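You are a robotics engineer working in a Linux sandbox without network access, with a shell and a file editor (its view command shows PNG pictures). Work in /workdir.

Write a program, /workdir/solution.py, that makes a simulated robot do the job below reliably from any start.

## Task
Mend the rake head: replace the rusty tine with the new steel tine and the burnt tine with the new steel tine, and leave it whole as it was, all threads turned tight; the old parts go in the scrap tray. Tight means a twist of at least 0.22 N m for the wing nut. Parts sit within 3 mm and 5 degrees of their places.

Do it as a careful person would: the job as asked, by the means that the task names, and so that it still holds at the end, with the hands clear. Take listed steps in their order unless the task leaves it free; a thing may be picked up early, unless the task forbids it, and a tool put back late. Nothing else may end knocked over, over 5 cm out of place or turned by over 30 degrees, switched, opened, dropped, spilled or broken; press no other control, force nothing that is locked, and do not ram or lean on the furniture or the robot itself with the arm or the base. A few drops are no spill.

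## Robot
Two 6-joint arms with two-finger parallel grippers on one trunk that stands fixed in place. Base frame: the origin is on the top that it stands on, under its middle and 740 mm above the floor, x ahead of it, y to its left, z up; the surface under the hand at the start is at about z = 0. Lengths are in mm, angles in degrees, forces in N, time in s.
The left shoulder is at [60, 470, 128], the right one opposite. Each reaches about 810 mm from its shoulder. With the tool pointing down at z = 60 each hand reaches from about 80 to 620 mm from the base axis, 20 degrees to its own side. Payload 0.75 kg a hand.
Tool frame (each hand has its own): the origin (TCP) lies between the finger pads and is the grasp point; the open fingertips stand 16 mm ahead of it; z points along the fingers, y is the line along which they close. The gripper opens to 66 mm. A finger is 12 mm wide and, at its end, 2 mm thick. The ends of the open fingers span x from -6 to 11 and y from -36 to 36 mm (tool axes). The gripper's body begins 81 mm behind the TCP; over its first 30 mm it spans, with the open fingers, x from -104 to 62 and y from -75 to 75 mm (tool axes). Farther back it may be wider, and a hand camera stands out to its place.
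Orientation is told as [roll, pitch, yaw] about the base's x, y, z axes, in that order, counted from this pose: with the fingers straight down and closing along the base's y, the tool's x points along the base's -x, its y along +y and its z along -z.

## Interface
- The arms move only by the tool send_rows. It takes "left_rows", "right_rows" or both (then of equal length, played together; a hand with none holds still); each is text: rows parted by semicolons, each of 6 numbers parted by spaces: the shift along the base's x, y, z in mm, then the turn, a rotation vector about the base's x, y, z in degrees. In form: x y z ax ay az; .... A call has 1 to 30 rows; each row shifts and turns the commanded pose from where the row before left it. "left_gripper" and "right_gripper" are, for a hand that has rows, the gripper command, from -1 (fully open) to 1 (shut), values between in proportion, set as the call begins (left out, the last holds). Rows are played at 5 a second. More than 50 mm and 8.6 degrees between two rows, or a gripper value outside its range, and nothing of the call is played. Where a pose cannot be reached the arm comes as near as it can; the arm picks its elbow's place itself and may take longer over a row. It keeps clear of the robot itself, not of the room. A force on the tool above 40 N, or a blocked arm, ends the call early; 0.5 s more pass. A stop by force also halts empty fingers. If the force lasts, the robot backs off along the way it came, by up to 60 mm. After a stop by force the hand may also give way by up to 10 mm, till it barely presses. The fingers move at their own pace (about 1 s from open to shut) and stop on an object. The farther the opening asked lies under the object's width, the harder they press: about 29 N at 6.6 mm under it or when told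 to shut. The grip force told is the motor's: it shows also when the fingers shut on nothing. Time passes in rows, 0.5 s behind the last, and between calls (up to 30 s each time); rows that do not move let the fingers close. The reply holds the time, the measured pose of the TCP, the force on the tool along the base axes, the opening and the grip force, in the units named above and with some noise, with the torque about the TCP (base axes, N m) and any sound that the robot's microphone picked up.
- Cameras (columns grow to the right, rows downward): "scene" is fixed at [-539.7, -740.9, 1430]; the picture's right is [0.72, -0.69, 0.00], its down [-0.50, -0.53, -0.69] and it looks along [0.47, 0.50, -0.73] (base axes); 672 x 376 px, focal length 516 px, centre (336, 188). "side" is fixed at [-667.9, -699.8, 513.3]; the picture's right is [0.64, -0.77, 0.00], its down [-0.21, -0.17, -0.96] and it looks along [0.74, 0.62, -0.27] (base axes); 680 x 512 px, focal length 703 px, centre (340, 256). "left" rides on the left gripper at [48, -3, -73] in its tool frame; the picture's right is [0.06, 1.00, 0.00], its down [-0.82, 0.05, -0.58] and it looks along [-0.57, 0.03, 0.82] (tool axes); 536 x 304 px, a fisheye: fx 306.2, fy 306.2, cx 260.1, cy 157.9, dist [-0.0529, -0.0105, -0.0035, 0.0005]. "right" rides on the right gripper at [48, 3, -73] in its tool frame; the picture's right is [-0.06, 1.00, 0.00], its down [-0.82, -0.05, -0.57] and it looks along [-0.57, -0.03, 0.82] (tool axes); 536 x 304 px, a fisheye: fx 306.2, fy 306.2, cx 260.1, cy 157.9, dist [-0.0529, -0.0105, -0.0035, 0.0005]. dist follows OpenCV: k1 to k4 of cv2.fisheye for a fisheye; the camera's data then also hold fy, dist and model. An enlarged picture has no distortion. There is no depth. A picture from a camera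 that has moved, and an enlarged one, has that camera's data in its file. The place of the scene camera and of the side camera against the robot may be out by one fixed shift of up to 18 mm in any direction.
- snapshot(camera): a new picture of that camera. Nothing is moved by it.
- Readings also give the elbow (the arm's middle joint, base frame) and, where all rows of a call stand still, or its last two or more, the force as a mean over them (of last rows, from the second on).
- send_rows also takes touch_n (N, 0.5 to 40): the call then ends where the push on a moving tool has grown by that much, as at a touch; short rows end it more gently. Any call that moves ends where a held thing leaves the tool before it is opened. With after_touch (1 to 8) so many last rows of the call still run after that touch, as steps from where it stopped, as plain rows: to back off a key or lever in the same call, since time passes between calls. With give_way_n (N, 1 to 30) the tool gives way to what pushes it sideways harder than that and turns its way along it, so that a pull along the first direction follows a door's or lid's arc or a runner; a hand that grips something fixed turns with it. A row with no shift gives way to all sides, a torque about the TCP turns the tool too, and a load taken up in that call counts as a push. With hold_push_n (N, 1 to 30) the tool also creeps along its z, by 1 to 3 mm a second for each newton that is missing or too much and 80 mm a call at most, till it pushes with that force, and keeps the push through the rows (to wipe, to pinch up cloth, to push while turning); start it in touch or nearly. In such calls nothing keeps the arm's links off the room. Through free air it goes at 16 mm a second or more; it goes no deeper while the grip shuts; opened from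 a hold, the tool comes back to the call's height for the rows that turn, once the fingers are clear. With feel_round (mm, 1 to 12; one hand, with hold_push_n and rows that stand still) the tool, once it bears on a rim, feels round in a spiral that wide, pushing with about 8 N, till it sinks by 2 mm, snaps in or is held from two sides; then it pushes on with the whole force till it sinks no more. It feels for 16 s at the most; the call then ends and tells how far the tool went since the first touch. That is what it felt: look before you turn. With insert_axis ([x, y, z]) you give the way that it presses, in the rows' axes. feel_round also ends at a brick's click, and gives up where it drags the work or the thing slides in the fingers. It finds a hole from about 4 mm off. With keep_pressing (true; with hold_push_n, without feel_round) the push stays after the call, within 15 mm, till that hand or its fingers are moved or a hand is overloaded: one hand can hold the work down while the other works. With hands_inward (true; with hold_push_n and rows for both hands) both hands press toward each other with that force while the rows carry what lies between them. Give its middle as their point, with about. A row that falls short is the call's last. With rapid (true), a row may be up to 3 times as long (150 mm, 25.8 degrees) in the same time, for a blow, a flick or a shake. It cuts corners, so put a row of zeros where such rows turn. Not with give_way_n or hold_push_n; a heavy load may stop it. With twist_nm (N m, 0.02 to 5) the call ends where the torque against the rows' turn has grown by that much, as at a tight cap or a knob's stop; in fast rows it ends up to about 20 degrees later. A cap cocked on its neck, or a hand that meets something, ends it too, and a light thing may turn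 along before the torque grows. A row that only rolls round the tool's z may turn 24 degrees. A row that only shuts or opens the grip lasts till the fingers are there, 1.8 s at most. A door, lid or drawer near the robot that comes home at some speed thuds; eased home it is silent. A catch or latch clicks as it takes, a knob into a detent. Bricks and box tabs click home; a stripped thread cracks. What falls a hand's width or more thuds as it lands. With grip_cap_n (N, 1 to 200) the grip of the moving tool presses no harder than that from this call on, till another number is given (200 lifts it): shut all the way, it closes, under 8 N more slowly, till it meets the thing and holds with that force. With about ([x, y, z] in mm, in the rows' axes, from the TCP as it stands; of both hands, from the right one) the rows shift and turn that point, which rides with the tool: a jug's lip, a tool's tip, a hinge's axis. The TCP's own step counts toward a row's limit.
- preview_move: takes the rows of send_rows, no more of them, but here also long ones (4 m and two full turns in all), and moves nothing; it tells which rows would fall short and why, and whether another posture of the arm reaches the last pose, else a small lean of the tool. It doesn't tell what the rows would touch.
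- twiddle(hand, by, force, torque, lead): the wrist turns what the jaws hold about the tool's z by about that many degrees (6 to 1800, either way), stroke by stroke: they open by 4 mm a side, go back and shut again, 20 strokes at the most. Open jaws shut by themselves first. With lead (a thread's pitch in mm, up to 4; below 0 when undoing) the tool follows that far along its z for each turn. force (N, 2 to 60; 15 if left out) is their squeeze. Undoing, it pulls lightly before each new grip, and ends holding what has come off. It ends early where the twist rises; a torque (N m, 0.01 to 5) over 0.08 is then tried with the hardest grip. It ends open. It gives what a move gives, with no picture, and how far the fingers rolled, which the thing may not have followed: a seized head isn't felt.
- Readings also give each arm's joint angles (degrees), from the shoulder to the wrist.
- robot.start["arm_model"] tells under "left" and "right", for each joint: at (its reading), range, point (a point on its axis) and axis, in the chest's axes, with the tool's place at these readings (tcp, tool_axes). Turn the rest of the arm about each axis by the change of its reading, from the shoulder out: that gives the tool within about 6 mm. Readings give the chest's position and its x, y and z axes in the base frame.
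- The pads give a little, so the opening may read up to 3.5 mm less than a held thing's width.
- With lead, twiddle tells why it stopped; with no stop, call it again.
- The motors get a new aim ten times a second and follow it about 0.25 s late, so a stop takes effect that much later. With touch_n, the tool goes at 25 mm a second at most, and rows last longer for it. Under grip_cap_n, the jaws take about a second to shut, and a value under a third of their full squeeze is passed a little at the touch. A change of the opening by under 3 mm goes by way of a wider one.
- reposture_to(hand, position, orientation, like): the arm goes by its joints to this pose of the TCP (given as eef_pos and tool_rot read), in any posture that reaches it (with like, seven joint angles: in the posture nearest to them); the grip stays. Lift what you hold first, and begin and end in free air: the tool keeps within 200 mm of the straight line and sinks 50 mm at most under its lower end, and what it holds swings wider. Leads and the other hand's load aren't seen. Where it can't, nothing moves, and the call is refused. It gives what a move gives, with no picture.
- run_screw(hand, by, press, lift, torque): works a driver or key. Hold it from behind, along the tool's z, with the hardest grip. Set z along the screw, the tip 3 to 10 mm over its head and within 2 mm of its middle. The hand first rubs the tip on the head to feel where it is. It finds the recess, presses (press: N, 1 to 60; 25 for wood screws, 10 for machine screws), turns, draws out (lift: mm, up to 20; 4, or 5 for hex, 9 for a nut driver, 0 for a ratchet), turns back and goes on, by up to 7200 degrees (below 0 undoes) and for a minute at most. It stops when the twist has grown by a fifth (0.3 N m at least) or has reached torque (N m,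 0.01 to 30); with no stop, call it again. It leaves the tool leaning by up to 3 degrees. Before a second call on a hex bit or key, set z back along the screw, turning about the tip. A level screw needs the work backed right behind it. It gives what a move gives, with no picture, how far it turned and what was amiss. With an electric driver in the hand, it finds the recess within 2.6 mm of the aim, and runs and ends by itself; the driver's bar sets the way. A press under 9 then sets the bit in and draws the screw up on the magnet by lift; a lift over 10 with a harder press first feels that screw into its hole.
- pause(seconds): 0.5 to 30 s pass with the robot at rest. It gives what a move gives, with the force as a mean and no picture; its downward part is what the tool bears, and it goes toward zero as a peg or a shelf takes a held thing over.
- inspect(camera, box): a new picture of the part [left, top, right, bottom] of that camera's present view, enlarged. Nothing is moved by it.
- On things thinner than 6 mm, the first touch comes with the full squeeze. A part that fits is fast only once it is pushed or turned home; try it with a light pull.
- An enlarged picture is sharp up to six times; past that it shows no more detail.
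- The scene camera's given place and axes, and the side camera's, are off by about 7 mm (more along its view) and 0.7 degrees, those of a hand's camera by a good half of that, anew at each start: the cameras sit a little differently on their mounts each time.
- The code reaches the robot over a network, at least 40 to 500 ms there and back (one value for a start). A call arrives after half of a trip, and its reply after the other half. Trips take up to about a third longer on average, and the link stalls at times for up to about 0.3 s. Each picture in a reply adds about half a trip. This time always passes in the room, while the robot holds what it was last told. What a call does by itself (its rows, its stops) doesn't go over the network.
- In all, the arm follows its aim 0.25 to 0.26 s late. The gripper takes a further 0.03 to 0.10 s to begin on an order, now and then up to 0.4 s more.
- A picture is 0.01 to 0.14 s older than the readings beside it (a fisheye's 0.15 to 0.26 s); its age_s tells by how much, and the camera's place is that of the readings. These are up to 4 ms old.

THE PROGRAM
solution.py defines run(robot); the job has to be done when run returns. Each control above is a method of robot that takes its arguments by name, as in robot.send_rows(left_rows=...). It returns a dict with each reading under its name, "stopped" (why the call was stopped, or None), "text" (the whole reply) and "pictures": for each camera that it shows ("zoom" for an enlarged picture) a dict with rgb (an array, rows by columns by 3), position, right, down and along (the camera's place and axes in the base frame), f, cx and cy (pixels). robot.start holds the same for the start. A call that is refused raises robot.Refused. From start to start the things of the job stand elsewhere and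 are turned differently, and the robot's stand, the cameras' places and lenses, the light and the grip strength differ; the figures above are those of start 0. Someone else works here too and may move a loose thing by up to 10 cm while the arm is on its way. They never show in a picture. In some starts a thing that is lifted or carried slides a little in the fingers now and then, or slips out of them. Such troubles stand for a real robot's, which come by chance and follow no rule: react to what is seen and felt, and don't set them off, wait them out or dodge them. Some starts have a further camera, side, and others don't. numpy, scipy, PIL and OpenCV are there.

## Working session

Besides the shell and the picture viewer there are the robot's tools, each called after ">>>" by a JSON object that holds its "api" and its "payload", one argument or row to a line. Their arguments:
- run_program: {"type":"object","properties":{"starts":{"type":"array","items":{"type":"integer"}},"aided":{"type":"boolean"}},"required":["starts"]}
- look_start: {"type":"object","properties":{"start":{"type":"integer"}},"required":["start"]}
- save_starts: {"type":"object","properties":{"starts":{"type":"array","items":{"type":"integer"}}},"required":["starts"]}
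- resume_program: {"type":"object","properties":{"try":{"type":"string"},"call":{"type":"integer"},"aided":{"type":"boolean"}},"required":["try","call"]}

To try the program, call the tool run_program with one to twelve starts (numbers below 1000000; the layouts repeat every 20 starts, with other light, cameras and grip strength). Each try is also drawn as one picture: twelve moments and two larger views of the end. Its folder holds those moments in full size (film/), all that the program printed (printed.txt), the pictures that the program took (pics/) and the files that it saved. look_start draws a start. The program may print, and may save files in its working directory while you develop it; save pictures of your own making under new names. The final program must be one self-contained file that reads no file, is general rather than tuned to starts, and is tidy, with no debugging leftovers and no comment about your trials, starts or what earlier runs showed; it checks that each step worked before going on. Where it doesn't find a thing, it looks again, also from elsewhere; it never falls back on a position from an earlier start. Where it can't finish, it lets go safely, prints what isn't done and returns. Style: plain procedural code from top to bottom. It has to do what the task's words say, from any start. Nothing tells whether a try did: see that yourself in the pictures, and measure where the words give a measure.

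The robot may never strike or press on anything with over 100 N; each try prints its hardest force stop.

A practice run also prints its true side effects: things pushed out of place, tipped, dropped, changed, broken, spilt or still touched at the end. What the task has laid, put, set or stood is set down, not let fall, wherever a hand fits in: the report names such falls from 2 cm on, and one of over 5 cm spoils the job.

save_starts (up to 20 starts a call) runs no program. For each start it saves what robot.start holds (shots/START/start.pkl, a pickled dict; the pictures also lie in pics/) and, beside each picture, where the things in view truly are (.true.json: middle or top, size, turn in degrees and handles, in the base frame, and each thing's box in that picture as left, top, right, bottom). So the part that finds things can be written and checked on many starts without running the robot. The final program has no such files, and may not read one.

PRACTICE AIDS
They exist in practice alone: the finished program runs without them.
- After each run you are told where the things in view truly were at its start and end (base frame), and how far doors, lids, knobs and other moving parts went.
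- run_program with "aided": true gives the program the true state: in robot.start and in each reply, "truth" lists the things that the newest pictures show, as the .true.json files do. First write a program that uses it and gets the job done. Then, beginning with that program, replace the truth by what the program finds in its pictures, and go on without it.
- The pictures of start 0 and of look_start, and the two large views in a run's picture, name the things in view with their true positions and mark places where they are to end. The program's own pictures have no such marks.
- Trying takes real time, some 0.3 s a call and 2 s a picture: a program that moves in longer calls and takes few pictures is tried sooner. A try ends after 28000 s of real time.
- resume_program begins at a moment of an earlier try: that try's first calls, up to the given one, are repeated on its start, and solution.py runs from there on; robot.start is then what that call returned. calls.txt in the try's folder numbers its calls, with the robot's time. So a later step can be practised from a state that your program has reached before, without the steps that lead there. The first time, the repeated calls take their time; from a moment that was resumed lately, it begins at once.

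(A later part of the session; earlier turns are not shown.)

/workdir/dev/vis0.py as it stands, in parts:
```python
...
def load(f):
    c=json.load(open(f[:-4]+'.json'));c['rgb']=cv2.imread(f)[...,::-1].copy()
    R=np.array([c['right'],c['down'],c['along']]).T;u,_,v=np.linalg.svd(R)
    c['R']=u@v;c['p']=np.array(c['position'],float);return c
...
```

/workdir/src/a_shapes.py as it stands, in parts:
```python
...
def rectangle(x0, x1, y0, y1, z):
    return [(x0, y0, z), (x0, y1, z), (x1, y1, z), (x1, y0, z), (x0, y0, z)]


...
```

View /workdir/pics/a.png

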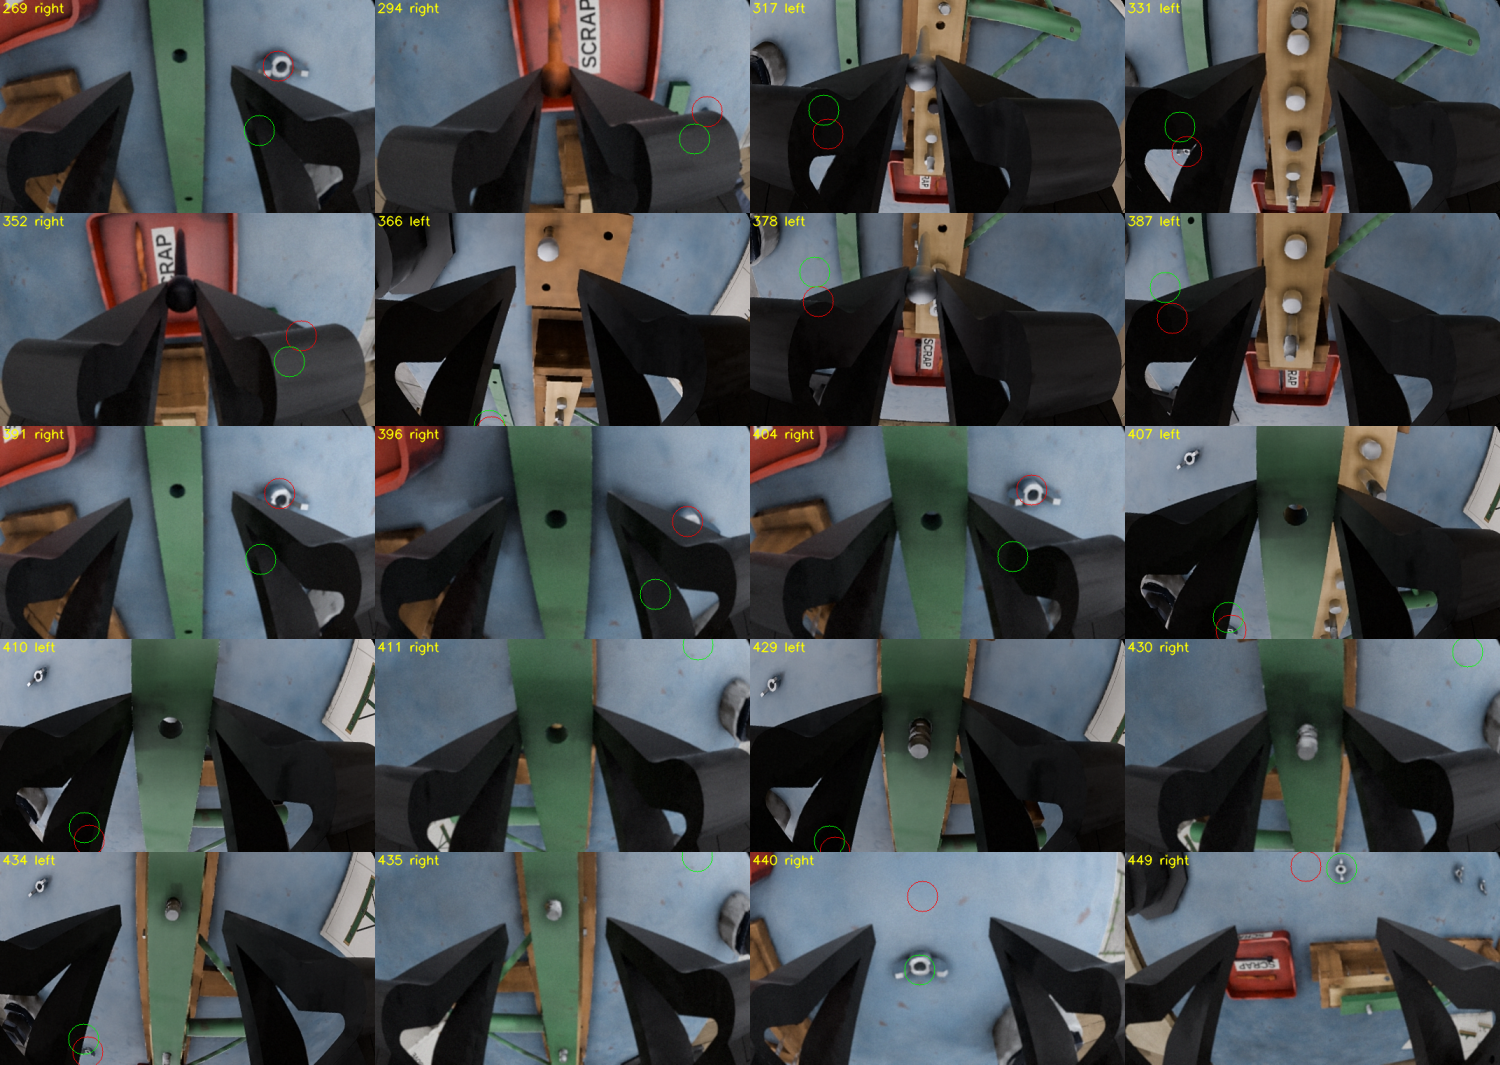

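View /workdir/runs/018_start120/film.png

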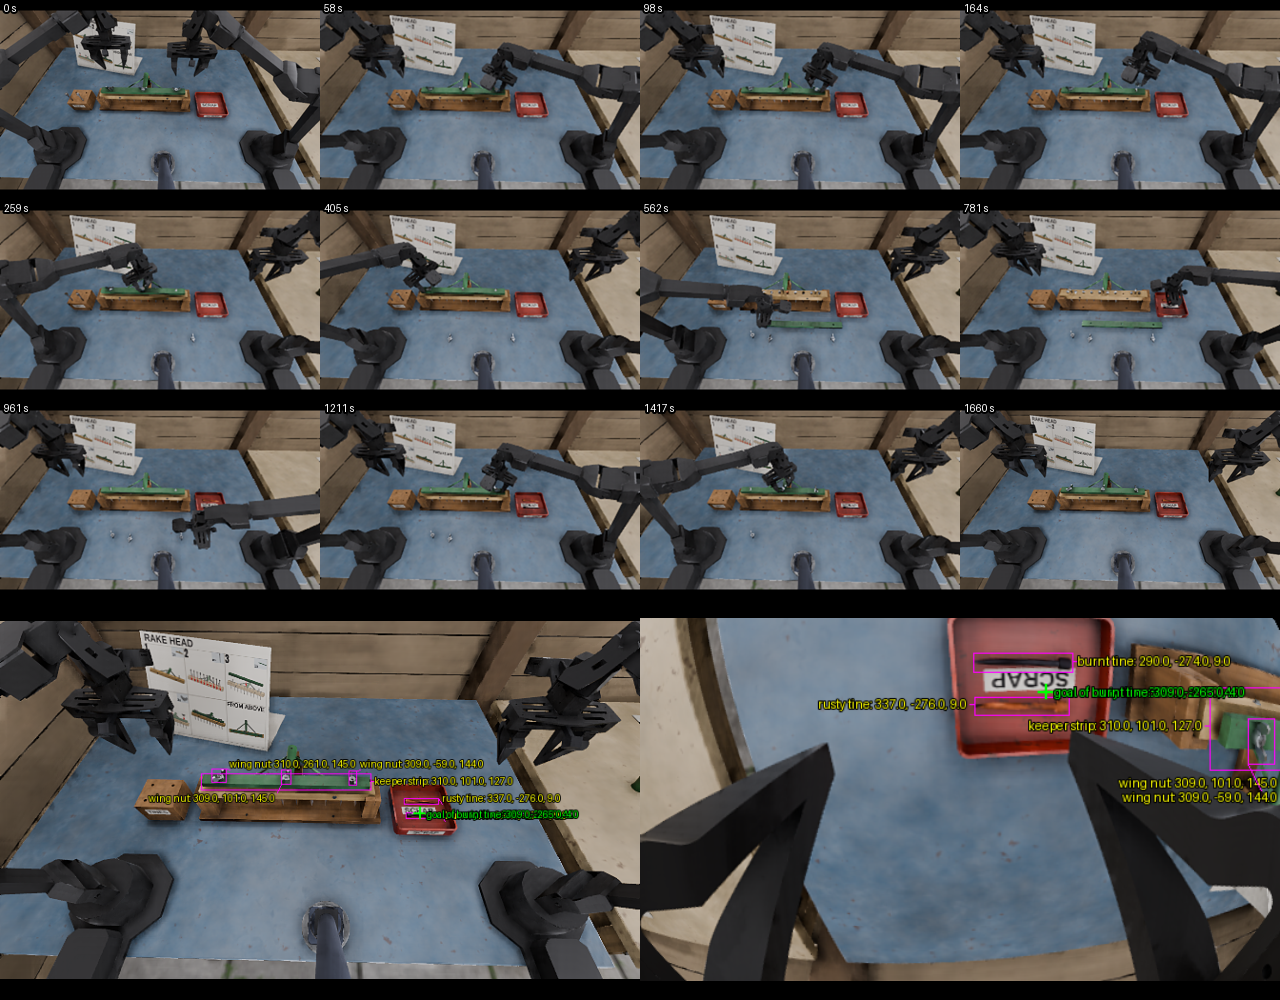

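```bash
cd /workdir; awk '$1>=385 && $1<=526' runs/018_start131/trace.txt | grep -vE "fit view|share_in" | sed 's/  */ /g' | cut -c1-130
```

```text
 385 = off [-0.75 0.43 -0.17 -0.46 -0.66 -0.12] F[0.7 0.5 5. ] Tz0.09 w27.7
 387 grip 0 <260.3 -14.6 124.8 y89.4 t1.3> F[0.4 3.2 4.6] Tz0.01 w11.5
 387 move r<260.3 -14.6 223.8 y89.4 t1.3> speed=7
 388 = off [ 0.99 -1.69 -2.8 -0.21 0.05 -0.29] F[ -5.7 -11.2 -4.9] Tz-0.05 w11.5
 388 move r<190.3 -13.8 223.8 y89.4 t1.3>
 389 = off [ 0.53 -0.63 -7.48 -1.06 -0.01 -0.03] F[ 3.6 12.5 3.3] Tz0.08 w11.5
 389 insert_tine right first new tine -100
 389 travel right <206.7 -95.6 223.1 y89.3 t0.0>
 390 = off [-1.28 -0.19 0.46 -0.11 -0.13 -0.47] F[2.6 9.4 2.8] Tz-0.09 w11.5
 390 move r<250.7 -96.1 222.1 y89.3 t0.0> free=True
 391 = off [ 1.77 -0.92 -2.91 0.1 0.06 0.16] F[-4.1 -6.7 -4.8] Tz-0.08 w11.5
 393 spot view393 TINE FOUND 0.54 of 6 <254.1 -101.0 214.5 y89.6 t0.9> shift [-1.07 -0.11 0.68] [ 0.68 -0.45 0. ]
 393 held [ 3.87 -0.11 4.82] [-0.68 -0.45 -0. ] pitch -0.5
 393 spot view393 BEAM_HOLE FOUND 0.83 of 1 <261.4 -98.8 107.6 y-0.7 t0.0> shift [-0.13 0.23 0. ] [0. 0. 0.]
 393 settle r<261.4 -95.0 214.4 y89.3 t0.8> [ 3.1 1.05 101.81] 0.60
 398 = off [ 0.84 -0.01 -0.35 0.04 0.27 0.1 ] F[-3.8 -6.9 -3.7] Tz-0.08 w11.5
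 398 move r<261.4 -95.0 195.0 y89.3 t0.8> speed=3
 399 = off [-0.23 -0.15 14.16 1.54 -0.91 0.07] F[ 2.1 3.7 12.3] Tz0.08 w11.5
 400 spot view400 TINE FOUND 0.57 of 6 <263.4 -99.1 204.8 y89.4 t1.1> shift [-0.68 -0.05 0.08] [ 0.08 -7.16 0. ]
 400 held [ 3.79 -0.16 4.69] [-0.75 0.84 0.1 ] pitch 0.8
 400 move r<263.1 -95.4 234.5 y89.4 t2.1> speed=6
 401 = off [-1.2 0.79 -3.79 -0.27 0.08 -0.01] F[-3.6 -8.6 -4.8] Tz-0.11 w11.5
 401 move r<250.3 -95.0 221.4 y89.4 t1.1> free=True
 402 = off [-0.83 1.75 -1.7 -0.17 -0.12 -0.12] F[5.3 8.4 2. ] Tz0.06 w11.5
 404 spot view404 TINE FOUND 0.53 of 6 <251.1 -97.3 215.6 y89.2 t0.7> shift [-0.61 0.03 -0.01] [-0.34 -7.11 0. ]
 404 held [ 3.78 -0.12 4.66] [-0.4 0.89 0.17] pitch 0.9
 404 spot view404 BEAM_HOLE FOUND 0.82 of 1 <261.3 -99.2 107.6 y-0.7 t0.0> shift [-0.09 -0.28 0. ] [0. 0. 0.]
 404 settle r<261.3 -95.3 214.4 y89.5 t1.0> [ 5.29 0.55 101.64] 0.60
 410 = off [-0.92 0.81 -0.07 0.23 0.26 0.36] F[-1.8 -4.2 -1.5] Tz-0.05 w11.5
 410 move r<261.3 -95.3 195.0 y89.5 t1.0> speed=3
 411 = off [ 0.89 2.91 14.26 2.15 -0.94 0.35] F[ 0.2 3.9 18.4] Tz0.04 w11.5
 412 spot view412 TINE FOUND 0.59 of 6 <264.6 -95.6 204.5 y89.5 t0.4> shift [-0.14 -0.09 -0.07] [ 1.01 -4.36 0. ]
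 412 held [ 3.31 -0.21 4.75] [-1.38 3.64 0.28] pitch 3.6
 412 move r<264.3 -92.5 234.4 y89.8 t3.5> speed=6
 413 = off [-0.79 0.08 -4.69 -0.33 0.09 -0.12] F[-3.8 -8.1 -4. ] Tz0.05 w11.5
 413 move r<250.1 -95.9 221.6 y89.6 t3.9> free=True
 414 = off [ 1.59 0.55 -0.97 -0.18 0.03 0.01] F[4.2 7.9 2.7] Tz0.08 w11.5
 416 spot view416 TINE FOUND 0.57 of 6 <252.8 -98.6 215.8 y89.4 t0.7> shift [-0.38 0.07 0.08] [-0.55 -4.73 0. ]
 416 held [ 3.3 -0.14 4.65] [-0.8 3.28 0.35] pitch 3.3
 416 spot view416 BEAM_HOLE FOUND 0.82 of 1 <261.2 -99.1 107.7 y-0.7 t0.0> shift [-0.06 -0.06 0. ] [0. 0. 0.]
 416 settle r<261.1 -96.0 214.5 y89.6 t3.4> [ 8.84 1.24 101.49] 0.60
 420 = off [-0.13 -0.34 -0.29 0.22 -0.09 -0.02] F[-2.4 -2.8 -2.4] Tz-0.09 w11.5
 420 move r<261.1 -96.0 195.1 y89.6 t3.4> speed=3
 421 = off [-0.96 0.81 4.1 0.59 0.23 -0.04] F[-0.7 -0.8 4.8] Tz-0.04 w11.5
 422 spot view422 TINE FOUND 0.62 of 6 <262.5 -98.4 194.4 y89.3 t0.3> shift [0.24 0.06 0.11] [-0.16 4.24 -0. ]
 422 held [ 3.34 -0.08 4.53] [-0.66 4.25 0.29] pitch 4.2
 422 move r<261.1 -96.0 119.1 y89.6 t3.4> speed=7
 423 = off [-1.13 0.71 5.94 0.28 -0.02 0. ] F[ 0. -1.2 14.3] Tz0.05 w11.5
 425 grip 28 <263.5 -94.2 125.7 y89.6 t4.5> F[0.8 1.5 0.3] Tz-0.03 w27.4
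 425 move r<263.5 -94.2 170.7 y89.6 t4.5> speed=12
 426 = off [-0.18 0.6 -2.84 -0.01 0.18 0.14] F[-0.1 0.5 -3.8] Tz-0.08 w27.4
 427 spot view427 TINE FOUND 0.61 of 1 <261.7 -97.8 119.6 y-0.7 t0.0> shift [0.57 1.27 0. ] [0. 0. 0.]
 427 ==== step 11 fit_tine left second new tine -20 clock 1005 real 2610
 427 travel right <260.0 -340.0 290.0 y-0.0 t0.0>
 428 = off [ 0.86 -1.33 2.26 0.21 -0.87 0.03] F[ 0. 0.6 -4.7] Tz0.07 w27.4
 428 travel left <241.2 349.5 235.0 y-0.0 t0.0>
 429 = off [ 1.28 -0.68 3.24 -0.12 -0.35 0.02] F[ 4.7 -1.3 2.9] Tz-0.09 w27.4
 430 spot view430 TINE FOUND 0.56 of 2 <243.1 378.3 127.0 y-1.0 t1.3> shift [1.36 1.14 0. ] [ 0.04 -1.32 -0. ]
 430 draw_tine left second new tine 4
 430 travel left <243.0 376.3 177.9 y-90.8 t4.0> left_gripper=0.15
 431 = off [ 0.32 2.19 0.89 -0.05 0.31 0.11] F[ 3.7 -2.9 2. ] Tz0.06 w27.4
 432 spot view432 TINE FOUND 0.50 of 1 <243.2 377.1 127.0 y-0.9 t3.1> shift [0.16 0.18 0. ] [ 1.92 3.72 -0. ]
 432 settle l<243.2 375.1 150.9 y-90.8 t4.0> [ 2.8 0. 11. ] 1.20
 436 = off [ 0.52 0.62 -0.67 -0.6 -0.49 -0.09] F[ 2.3 -0.2 0. ] Tz-0.09 w27.4
 437 spot view437 TINE FOUND 0.44 of 1 <243.2 375.8 127.0 y-1.0 t4.8> shift [-0.18 -0.95 0. ] [ 2.27 -0.15 -0. ]
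 437 move l<243.2 373.8 132.9 y-90.8 t4.0> speed=6 free=True
 438 = off [ 1.04 0.32 0.94 -0.27 -0.13 0.2 ] F[1.2 0.9 3.6] Tz-0.08 w27.4
 438 settle l<243.2 373.8 132.9 y-90.8 t4.0> [ 2.8 0. 11. ] 0.80
 441 = off [-0.07 0.57 -1.03 0.13 0.04 -0.03] F[1.4 0. 1.5] Tz-0.10 w27.4
 443 grip 0 <243.6 374.9 131.8 y-90.5 t3.9> F[-0.1 -3.2 0.6] Tz0.00 w11.5
 443 move l<243.6 374.9 186.8 y-90.5 t3.9> speed=7
 444 = off [-1.85 1.21 -2.64 0.2 0.6 0.24] F[-0.7 -1.3 -4.8] Tz0.11 w11.5
 444 insert_tine left second new tine -20
 444 travel left <207.1 -21.3 223.6 y-90.8 t4.0>
 445 = off [-5.84 -0.09 -2.65 -0.4 0.05 0.12] F[-4.7 12.9 -6.6] Tz-0.09 w11.5
 445 move l<251.1 -21.9 222.6 y-90.8 t4.0> free=True
 446 = off [-2.92 -1.62 -4.67 0.49 0.33 0.73] F[-6.9 14.6 -7.5] Tz0.11 w11.5
 448 spot view448 TINE FOUND 0.54 of 6 <248.3 -21.7 214.1 y-90.1 t2.1> shift [-0.49 0.31 2.33] [-0.64 2.07 -0. ]
 448 held [3.28 0.31 3.42] [0.64 2.07 0. ] pitch 2.1
 448 spot view448 BEAM_HOLE FOUND 0.87 of 1 <262.4 -19.4 107.7 y-0.8 t0.0> shift [0.25 0.62 0. ] [0. 0. 0.]
 448 settle l<261.7 -23.2 213.2 y-90.8 t2.2> [ 6.78 -0.77 100.36] 0.60
 454 = off [ 0.73 -1.32 -1.48 -0.26 -0.19 0. ] F[ 8.1 -17.8 5.6] Tz0.00 w11.5
 454 move l<261.7 -23.2 191.2 y-90.8 t2.2> speed=3
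 455 = off [ 0.89 -0.77 -0.56 -0.18 -0.06 0.21] F[ 7.2 -17.3 5.1] Tz0.02 w11.5
 456 spot view456 TINE FOUND 0.57 of 6 <262.7 -21.7 186.3 y-90.4 t3.1> shift [ 0.56 -0.15 -0.81] [ 0.45 -2.86 0. ]
 456 held [2.32 0.15 4.35] [ 0.19 5.14 -0.02] pitch 5.1
 456 move l<261.7 -23.2 115.2 y-90.8 t2.2> speed=7
 457 = off [-0.02 0.15 9.66 -0.83 -0.35 -0.08] F[ 2.4 -4.4 13.4] Tz0.04 w11.5
 459 grip 28 <263.3 -23.0 125.6 y-90.8 t3.6> F[ 0.3 0.2 -0.2] Tz-0.05 w27.4
 459 move l<263.3 -23.0 170.6 y-90.8 t3.6> speed=12
 460 = off [-1.29 1.98 -2.15 0.18 0.27 0.01] F[-4.4 8.9 -3.5] Tz0.06 w27.4
 461 spot view461 TINE FOUND 0.57 of 1 <262.2 -20.2 119.7 y-0.8 t0.0> shift [-0.04 -0.15 0. ] [0. 0. 0.]
 461 ==== step 12 put_strip_on clock 1088 real 2814
 461 pick_up_strip
 461 travel left <139.0 159.1 65.0 y-90.5 t0.0> left_gripper=-0.39
 462 = off [-1.1 -0.92 6.53 -0.33 -0.27 -0.31] F[ 0.2 -0.2 3.5] Tz-0.04 w46.5
 463 spot view463 STRIP_HOLE FOUND 0.87 of 1 <138.6 159.0 14.0 y-0.5 t0.0> shift [-0.05 -0.19 0. ] [0. 0. 0.]
 463 travel right <135.9 -160.9 65.0 y89.5 t0.0> right_gripper=-0.39
 464 = off [-0.66 -0.38 1.31 0.01 0.02 -0.47] F[-0.1 -5. -0.8] Tz-0.09 w45.4
 465 spot view465 STRIP_HOLE FOUND 0.86 of 1 <136.0 -160.7 14.0 y-0.5 t0.0> shift [-0.07 0.18 0. ] [0. 0. 0.]
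 465 settle l<138.8 159.1 46.0 y-90.5 t0.0> r<136.0 -160.9 46.0 y89.5 t0.0> tolerance=1.50
 468 = off [-0.44 0. -0.63 -0.2 -0.24 -0.23] F[-1. -1.5 1.9] Tz-0.04 w46.5
 468 = off [-0.2 -0.9 -0.59 -0.68 -0.27 -0.05] F[ 1.1 2.8 -2.1] Tz0.05 w45.4
 468 move l<138.8 159.1 20.0 y-90.5 t0.0> r<136.0 -160.9 20.0 y89.5 t0.0> speed=7 free=True
 469 = off [ 1.37 -0.19 -0.54 -0.33 0.05 -0.02] F[ 1.4 -1. 2.2] Tz-0.05 w46.5
 469 = off [-0.17 1.62 1.96 0.32 -0.32 0.11] F[-0.9 0.5 4. ] Tz-0.06 w45.4
 470 spot view470 STRIP_HOLE FOUND 0.87 of 1 <138.2 158.4 14.0 y-0.4 t0.0> shift [-0.05 -0.69 0. ] [0. 0. 0.]
 471 spot view471 STRIP_HOLE FOUND 0.82 of 1 <135.4 -160.1 14.0 y-0.5 t0.0> shift [-0.04 0.9 0. ] [0. 0. 0.]
 471 settle l<138.1 159.1 20.0 y-90.5 t0.0> r<135.4 -160.9 20.0 y89.5 t0.0>
 477 = off [ 0.86 0.68 -0.76 -0.41 0.29 0.14] F[ 0.1 -2. -2.8] Tz-0.04 w46.5
 477 = off [ 0.56 0.01 -0.62 0.01 -0.19 0.1 ] F[ 0.6 3.3 -2. ] Tz-0.03 w45.4
 479 grip 0 <138.2 158.9 19.3 y-90.3 t0.8> F[ 2.3 -4.2 -0.3] Tz0.03 w29.7
 479 grip 0 <136.1 -160.4 19.4 y89.6 t0.3> F[-0.9 -0.9 -0.1] Tz-0.01 w29.7
 479 move l<138.2 158.9 61.3 y-90.3 t0.8> r<136.1 -160.4 61.4 y89.6 t0.3> speed=4
 480 = off [-1.22 2.06 -2.9 0.04 0.33 0.04] F[ 0.8 -2.8 -4.6] Tz-0.07 w29.7
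 480 = off [-0.6 1.59 -0.44 0.46 0.2 0.17] F[-0.4 2.2 -5.2] Tz-0.13 w29.7
 481 spot view481 STRIP_HOLE FOUND 0.82 of 1 <137.5 160.0 52.5 y-180.0 t0.6> shift [0.01 1.08 0. ] [0. 0. 0.]
 482 spot view482 STRIP_HOLE FOUND 0.68 of 1 <137.5 -158.7 55.5 y0.0 t0.5> shift [-0.26 0.27 0. ] [0. 0. 0.]
 482 move l<137.3 160.6 181.2 y-89.9 t0.0> r<137.7 -158.5 182.2 y90.1 t0.0> speed=7
 483 = off [ 0.01 0.59 -1.75 0.16 0.16 -0.01] F[ 1.5 -1.4 -5.1] Tz-0.13 w29.7
 483 = off [-0.93 -0.07 -1.15 0.04 0. -0.12] F[-0.7 2.5 -5.3] Tz0.06 w29.7
 483 move l<219.2 161.1 181.2 y-90.7 t0.0> r<215.3 -158.7 182.2 y89.3 t0.0> speed=16
 484 = off [-0.11 0.24 -1.22 0.06 0.2 0.17] F[-3.3 3. -2.8] Tz0.08 w29.7
 484 = off [ 0.02 0.1 1.38 0.32 -0.03 0.35] F[-3.5 -4.3 -4. ] Tz-0.13 w29.7
 485 spot view485 STRIP_HOLE FOUND 0.73 of 1 <220.0 160.5 173.8 y179.6 t0.5> shift [-0.19 -0.28 0. ] [0. 0. 0.]
 485 spot view485 STUD FOUND 0.62 of 1 <264.5 160.7 147.7 y-0.7 t0.0> shift [0.2 0.56 0. ] [0. 0. 0.]
 486 spot view486 STRIP_HOLE FOUND 0.73 of 1 <217.4 -159.1 176.7 y-0.3 t0.5> shift [-0.1 0.17 0. ] [0. 0. 0.]
 486 spot view486 STUD FOUND 0.56 of 1 <260.5 -159.2 147.7 y-0.7 t0.0> shift [ 0.19 0.62 -0. ] [0. 0. 0.]
 486 move l<264.2 160.5 179.4 y-90.7 t0.0> r<260.2 -159.5 180.4 y89.3 t0.0> speed=16
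 487 = off [-1.29 1.04 -2.53 0.07 0.14 0.01] F[-5.3 5.1 -3.8] Tz0.13 w29.7
 487 = off [-2.32 0.28 -0.26 0.21 0.02 0.44] F[-4.7 -3.7 -2.6] Tz-0.09 w29.7
 488 spot view488 STRIP_HOLE FOUND 0.67 of 1 <264.0 159.7 171.0 y179.5 t0.5> shift [0.27 0.56 0. ] [0. 0. 0.]
 489 spot view489 STRIP_HOLE FOUND 0.69 of 1 <260.6 -159.5 174.4 y-0.8 t0.6> shift [-0.12 -0.04 0. ] [0. 0. 0.]
 489 settle l<264.3 160.8 174.1 y-90.8 t0.0> r<260.1 -159.2 175.2 y89.2 t0.0> [ 0. 0. 20.]
 495 = off [ 2.88 -0.46 -0.29 -0.26 0.24 0.16] F[ 6.6 -6.1 -0.2] Tz0.04 w29.7
 495 = off [ 2.26 -0.67 -1.39 -0.69 0.38 0.1 ] F[-1.4 -2. -1. ] Tz0.21 w29.7
 495 thread_strip
 495 feel_down l<264.3 161.0 175.1 y-90.8 t0.0> r<260.1 -159.4 163.2 y89.2 t0.0> [right]
 495 move l<264.3 161.0 175.1 y-90.8 t0.0> r<260.1 -159.4 168.2 y89.2 t0.0> speed=3
 496 = off [-1.52 -0.04 0.62 -0.05 -0.21 0.19] F[ 5.9 -4.3 -0.8] Tz0.03 w29.7
 496 = off [ 0.01 -0.46 0.69 0.14 -0.03 0.16] F[3.3 5.4 0. ] Tz0.27 w29.7
 496 move l<264.3 161.0 175.1 y-90.8 t0.0> r<260.1 -159.4 163.4 y89.2 t0.0> speed=3
 497 = off [-1.33 -0. 0.63 -0.22 0.03 0.2 ] F[-2.5 2.2 -0.4] Tz0.24 w29.7
 497 = off [-0.05 -0.37 3.9 0.44 -0.23 0.13] F[-1.1 0.1 10.1] Tz0.06 w29.7
 497 move l<264.3 161.0 175.1 y-90.8 t0.0> r<260.1 -159.4 161.8 y89.2 t0.0> speed=3
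 498 = off [-0.06 0.17 0.03 -0.12 -0.09 -0. ] F[-3.1 4.4 -1.9] Tz0.15 w29.7
 498 = off [-0.05 -0.02 5.5 0.55 -0.4 -0.09] F[-0.8 -2.3 16.6] Tz0.16 w29.7
 498 move l<266.1 161.0 175.1 y-90.8 t0.0> r<261.9 -159.4 161.7 y89.2 t0.0> l<265.9 160.1 175.1 y-90.8 t0.0> r<261.7 -160.3 161.7 
 499 = off [ 0.54 0.95 -0.26 0.09 -0.1 -0.1 ] F[ 6.1 -7. 0.6] Tz0.08 w29.7
 499 = off [ 0.64 0.42 5.52 0.94 -0.53 0.03] F[2.6 5.2 5.2] Tz0.01 w29.7
 499 move l<266.9 161.0 175.1 y-90.8 t0.0> r<262.7 -159.4 161.7 y89.2 t0.0> l<266.6 159.7 175.1 y-90.8 t0.0> r<262.4 -160.7 161.7 
 500 = off [-0.14 1.05 0.08 -0.1 0.13 0.07] F[ 0.3 1.9 -1.1] Tz0.06 w29.7
 500 = off [ 1.26 1.26 5.99 0.67 -0.4 0.15] F[2.5 3.3 5.3] Tz0.01 w29.7
 500 move l<267.7 161.0 175.1 y-90.8 t0.0> r<263.5 -159.4 162.1 y89.2 t0.0> l<267.2 159.3 175.1 y-90.8 t0.0> r<263.1 -161.1 162.1 
 501 = off [ 0.62 1.33 0.05 -0.02 -0.1 0.12] F[ 2.1 -0.8 -2.7] Tz-0.09 w29.7
 501 = off [ 1.69 1.59 5.51 0.73 -0.62 0.31] F[4.1 6.1 4.2] Tz0.31 w29.7
 501 move l<268.5 161.0 175.1 y-90.8 t0.0> r<264.3 -159.4 162.0 y89.2 t0.0> l<267.9 158.9 175.1 y-90.8 t0.0> r<263.7 -161.5 162.0 
 502 = off [-2.39 1.37 -0.41 -0.09 0.33 0.07] F[ 0. 3.3 -3.2] Tz-0.04 w29.7
 502 = off [-0.59 1.44 -1.07 -0.02 0.36 0.23] F[ 2.8 7.1 -0.1] Tz0.05 w29.7
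 502 felt True
 502 feel_down l<261.8 162.5 161.1 y-90.4 t0.0> r<259.4 -158.1 162.2 y89.6 t0.0> [left,right]
 502 move l<261.8 162.5 169.2 y-90.4 t0.0> r<259.4 -158.1 158.1 y89.6 t0.0> speed=3
 503 = off [ 0.25 -0.64 1.83 -0.24 -0.18 -0.42] F[ 3.2 -1.1 2.4] Tz-0.12 w29.7
 503 = off [-0.2 -0.31 -0.02 0.15 0.06 -0.14] F[3.4 6.8 0.8] Tz0.19 w29.7
 503 move l<261.8 162.5 165.5 y-90.4 t0.0> r<259.4 -158.1 158.1 y89.6 t0.0> speed=3
 504 = off [-0.29 -0.56 1.65 -0.29 -0.28 -0.09] F[ 3.8 -1.3 4.9] Tz-0.30 w29.7
 504 = off [-0.11 -0.11 -0.07 0.03 0.11 -0.13] F[-3. -4.7 -3. ] Tz0.00 w29.7
 504 move l<261.8 162.5 161.6 y-90.4 t0.0> r<259.4 -158.1 158.1 y89.6 t0.0> speed=3
 505 = off [-0.23 -0.47 5.4 -0.6 -0.36 -0.01] F[ 2.1 -1.9 14.2] Tz0.01 w29.7
 505 = off [-0.03 -0.1 -0.06 0.03 0.11 -0.13] F[-4. -4.8 1.1] Tz-0.23 w29.7
 505 move l<263.6 162.5 161.5 y-90.4 t0.0> r<261.2 -158.1 158.1 y89.6 t0.0> l<263.4 161.6 161.5 y-90.4 t0.0> r<260.9 -159.0 158.1 
 506 = off [-0.32 -0.69 5.56 -0.72 -0.55 -0.03] F[ 3.2 -1.3 2.3] Tz-0.14 w29.7
 506 = off [-0.1 -0.06 -1.29 -0.33 0.09 0.07] F[ 3.2 6.2 -0.8] Tz-0.08 w29.7
 506 move l<264.4 162.5 161.6 y-90.4 t0.0> r<262.0 -158.1 158.1 y89.6 t0.0> l<264.0 161.2 161.6 y-90.4 t0.0> r<261.6 -159.4 158.1 
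 507 = off [-0.31 -1. 5.56 -1.12 -0.51 0.08] F[ 0.6 2.3 -0.1] Tz-0.15 w29.7
 507 = off [-0.11 -0.25 -1.17 -0.34 0.17 0.09] F[2.1 4.6 0.4] Tz0.01 w29.7
 507 move l<265.2 162.5 161.6 y-90.4 t0.0> r<262.8 -158.1 158.1 y89.6 t0.0> l<264.7 160.8 161.6 y-90.4 t0.0> r<262.3 -159.8 158.1 
 508 = off [-0.3 -0.49 5.4 -0.81 -0.63 -0.09] F[ 2.3 -1.8 2.5] Tz-0.16 w29.7
 508 = off [-0.18 -0.24 -1.47 -0.16 0.19 0.2 ] F[4. 5.9 2. ] Tz0.13 w29.7
 508 move l<266.0 162.5 161.5 y-90.4 t0.0> r<263.6 -158.1 158.1 y89.6 t0.0> l<265.4 160.4 161.5 y-90.4 t0.0> r<263.0 -160.2 158.1 
 509 = off [-1.13 -0.46 5.18 -0.79 -0.22 0.02] F[1.5 0.3 3.8] Tz-0.17 w29.7
 509 = off [-0.31 -0.15 -1.1 -0.05 0.28 0.32] F[3.8 6.8 1.2] Tz0.09 w29.7
 509 move l<266.8 162.5 161.2 y-90.4 t0.0> r<264.4 -158.1 158.1 y89.6 t0.0> l<266.1 160.0 161.2 y-90.4 t0.0> r<263.7 -160.6 158.1 
 510 = off [ 0.62 0.38 1.08 -0.24 -0.31 0.01] F[ 7.7 -4.7 1.2] Tz-0.07 w29.7
 510 = off [-0.35 0.57 -0.85 0.05 0.29 0.31] F[0.9 7.4 2.1] Tz-0.05 w29.7
 510 felt True
 510 feel_down l<262.5 162.9 152.1 y-90.7 t0.0> r<258.9 -157.5 153.2 y89.3 t0.0> [left,right]
 510 move l<262.5 162.9 156.8 y-90.7 t0.0> r<258.9 -157.5 151.7 y89.3 t0.0> speed=3
 511 = off [ 0.2 -0.36 1.77 -0.34 -0.28 0.09] F[0.4 1.1 3.1] Tz0.20 w29.7
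 511 = off [-0.02 0. -0.27 -0.01 0.03 0.22] F[-0.7 -1.2 1.8] Tz0.24 w29.7
 511 move l<262.5 162.9 153.0 y-90.7 t0.0> r<258.9 -157.5 149.1 y89.3 t0.0> speed=3
 512 = off [-0.08 -0.68 1.38 -0.45 -0.26 0.1 ] F[-0.4 1. 4.2] Tz0.19 w29.7
 512 = off [-0.21 -0.31 0.02 -0.22 0.02 0.21] F[0.4 3.1 8. ] Tz0.07 w29.7
 512 move l<262.5 162.9 148.9 y-90.7 t0.0> r<258.9 -157.5 149.1 y89.3 t0.0> speed=3
 513 = off [ 0.91 -1.17 -0.59 -0.11 0.05 -0.15] F[0.1 0.5 3.9] Tz0.15 w29.7
 513 = off [-0.22 -0.76 -0.1 0.03 -0.07 0.02] F[ 1.8 2.8 -0.6] Tz0.19 w29.7
 513 felt True
 513 feel_down l<263.4 161.7 141.6 y-90.9 t0.0> r<258.7 -158.3 142.7 y89.1 t0.0> [left,right]
 513 move l<263.4 161.7 142.8 y-90.9 t0.0> r<258.7 -158.3 143.5 y89.1 t0.0> speed=3
 514 = off [ 0.38 0.11 0.75 -0.01 -0.04 -0.12] F[0.8 0.8 4.5] Tz0.22 w29.7
 514 = off [-0.06 0.07 5.38 0.41 -0.28 0.1 ] F[-2.2 -0.6 13.2] Tz0.20 w29.7
 514 move l<265.2 161.7 138.0 y-90.9 t0.0> r<260.5 -158.3 143.3 y89.1 t0.0> l<265.0 160.8 138.0 y-90.9 t0.0> r<260.3 -159.2 143.3 
 515 = off [-0.58 0.39 1.22 -0.15 -0.12 -0.09] F[ 2. 1.1 -1.2] Tz0.07 w29.7
 515 = off [ 0.1 0.47 5.47 0.59 -0.21 0.12] F[2.6 4.3 6.5] Tz0.18 w29.7
 515 move l<266.0 161.7 137.6 y-90.9 t0.0> r<261.3 -158.3 143.2 y89.1 t0.0> l<265.7 160.4 137.6 y-90.9 t0.0> r<261.0 -159.6 143.2 
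 516 = off [-0.67 0.69 1.56 -0.14 -0.11 -0.09] F[ 5.5 -4.5 3.2] Tz-0.15 w29.7
 516 = off [ 0.18 0.91 5.56 0.54 -0.23 0.21] F[1.7 4.2 6.3] Tz-0.05 w29.7
 516 move l<266.8 161.7 137.6 y-90.9 t0.0> r<262.1 -158.3 143.2 y89.1 t0.0> l<266.4 160.0 137.6 y-90.9 t0.0> r<261.7 -160.0 143.2 
 517 = off [-0.02 1.02 1.27 -0.22 0.01 -0.12] F[ 5.2 -4.6 2. ] Tz-0.11 w29.7
 517 = off [ 0.16 0.92 5.34 0.6 -0.22 0.21] F[1.1 3.9 7.5] Tz-0.14 w29.7
 517 move l<267.6 161.7 137.6 y-90.9 t0.0> r<262.9 -158.3 143.0 y89.1 t0.0> l<267.1 159.6 137.6 y-90.9 t0.0> r<262.4 -160.4 143.0 
 518 = off [-0.39 0.48 0.79 -0.24 -0.2 -0.21] F[ 5.2 -4. 2.3] Tz-0.17 w29.7
 518 = off [ 0.14 0.46 -1.09 -0.04 -0.01 0.26] F[4.3 7.2 0.5] Tz0.17 w29.7
 518 felt True
 518 move l<263.0 162.1 132.9 y-91.1 t0.3> r<258.9 -157.8 136.4 y89.4 t0.0> speed=3
 519 = off [-0.09 -0.15 5.26 -0.2 -0.26 0.05] F[ 2.4 0.5 12.9] Tz-0.11 w29.7
 519 = off [ 0.02 -0.2 1.89 0.2 -0.19 -0.05] F[-1.8 0. 9.5] Tz0.06 w29.7
 520 spot view520 STRIP_HOLE FOUND 0.47 of 1 <263.4 158.6 132.6 y179.3 t1.3> shift [-0.2 3.25 0. ] [0. 0. 0.]
 521 spot view521 STRIP_HOLE FOUND 0.48 of 1 <260.5 -158.9 134.8 y-0.3 t0.8> shift [-0.42 0.14 0. ] [0. 0. 0.]
 523 grip 46 <264.8 160.1 137.7 y-91.0 t1.7> F[ 1.7 -2.2 0.8] Tz-0.09 w45.6
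 523 grip 46 <261.6 -159.9 139.8 y89.0 t0.6> F[-4.6 -5.6 -0.3] Tz-0.05 w45.6
 523 move l<264.8 160.1 182.7 y-91.0 t1.7> r<261.6 -159.9 184.8 y89.0 t0.6> speed=12
 524 = off [-3.31 0.99 -1.77 0.02 0.32 -0.15] F[ 0.8 -0.6 -2.7] Tz-0.05 w45.6
 524 = off [ 0.7 -0.38 -2.03 -0.29 -0.02 -0.01] F[ 0. 0.9 -4.1] Tz0.02 w45.6
 525 spot view525 STUD FOUND 0.72 of 1 <264.6 162.8 147.5 y-0.4 t0.0> shift [0.87 2.38 0. ] [0. 0. 0.]
 526 spot view526 STUD FOUND 0.54 of 1 <260.0 -158.4 147.4 y-0.3 t0.0> shift [-2.12 1.07 0. ] [0. 0. 0.]
 526 ==== step 13 put_nut_on -160 clock 1242 real 3313
 526 pick_up_nut [right,left] [nut,-160]
```

```bash
cd /workdir/dev; cat > t42.py <<'E'
import pickle,sys,numpy as np,cv2
J=[0,1,3,4,5,6];runs=sys.argv[1:]
W,H=300,150;im=np.full((H*len(runs)*2,W*6,3),255,np.uint8)
for ri,run in enumerate(runs):
    L=pickle.load(open(f'/workdir/runs/{run}/log.pkl','rb'));prev={}
    for hi,h in enumerate(('left','right')):
        D=[]
        for e in L:
            if 'left_joint angles' not in e['r']: continue
            q=np.array(e['r'][h+'_joint angles'])[J]
            f=e.get('follow',{}).get(h)
            if f and f['free'] and f['n']<=3 and h in prev: D.append((e['n'],q,q-prev[h],f['lag'],f['fric'][0],f['fric'][1]))
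            prev[h]=q
        for j in range(6):
            x0,y0=j*W,(ri*2+hi)*H;m=np.median([d[3][j] for d in D])
            cv2.rectangle(im,(x0,y0),(x0+W-1,y0+H-1),(0,0,0));cv2.line(im,(x0,y0+H//2),(x0+W,y0+H//2),(200,200,200))
            cv2.putText(im,'%s %s j%d m%.2f'%(run[-3:],h,j,m),(x0+2,y0+12),0,.4,(0,0,0))
            for n,q,mv,lag,sag,band in D:
                X=x0+int(n/L[-1]['n']*(W-4))+2;Y=lambda v:int(np.clip(y0+H/2-(v-m)*55,y0,y0+H-1))
                for s in (-1,1): im[Y(sag[j]+s*band[j]),X]=(0,160,0)
                if abs(mv[j])>.15: cv2.circle(im,(X,Y(lag[j])),1,(0,0,255) if mv[j]>0 else (255,0,0),-1)
cv2.imwrite('/workdir/pics/a.png',im)
E
python3 t42.py 018_start120 018_start124 018_start127 018_start131
```

```text
(no output)
```

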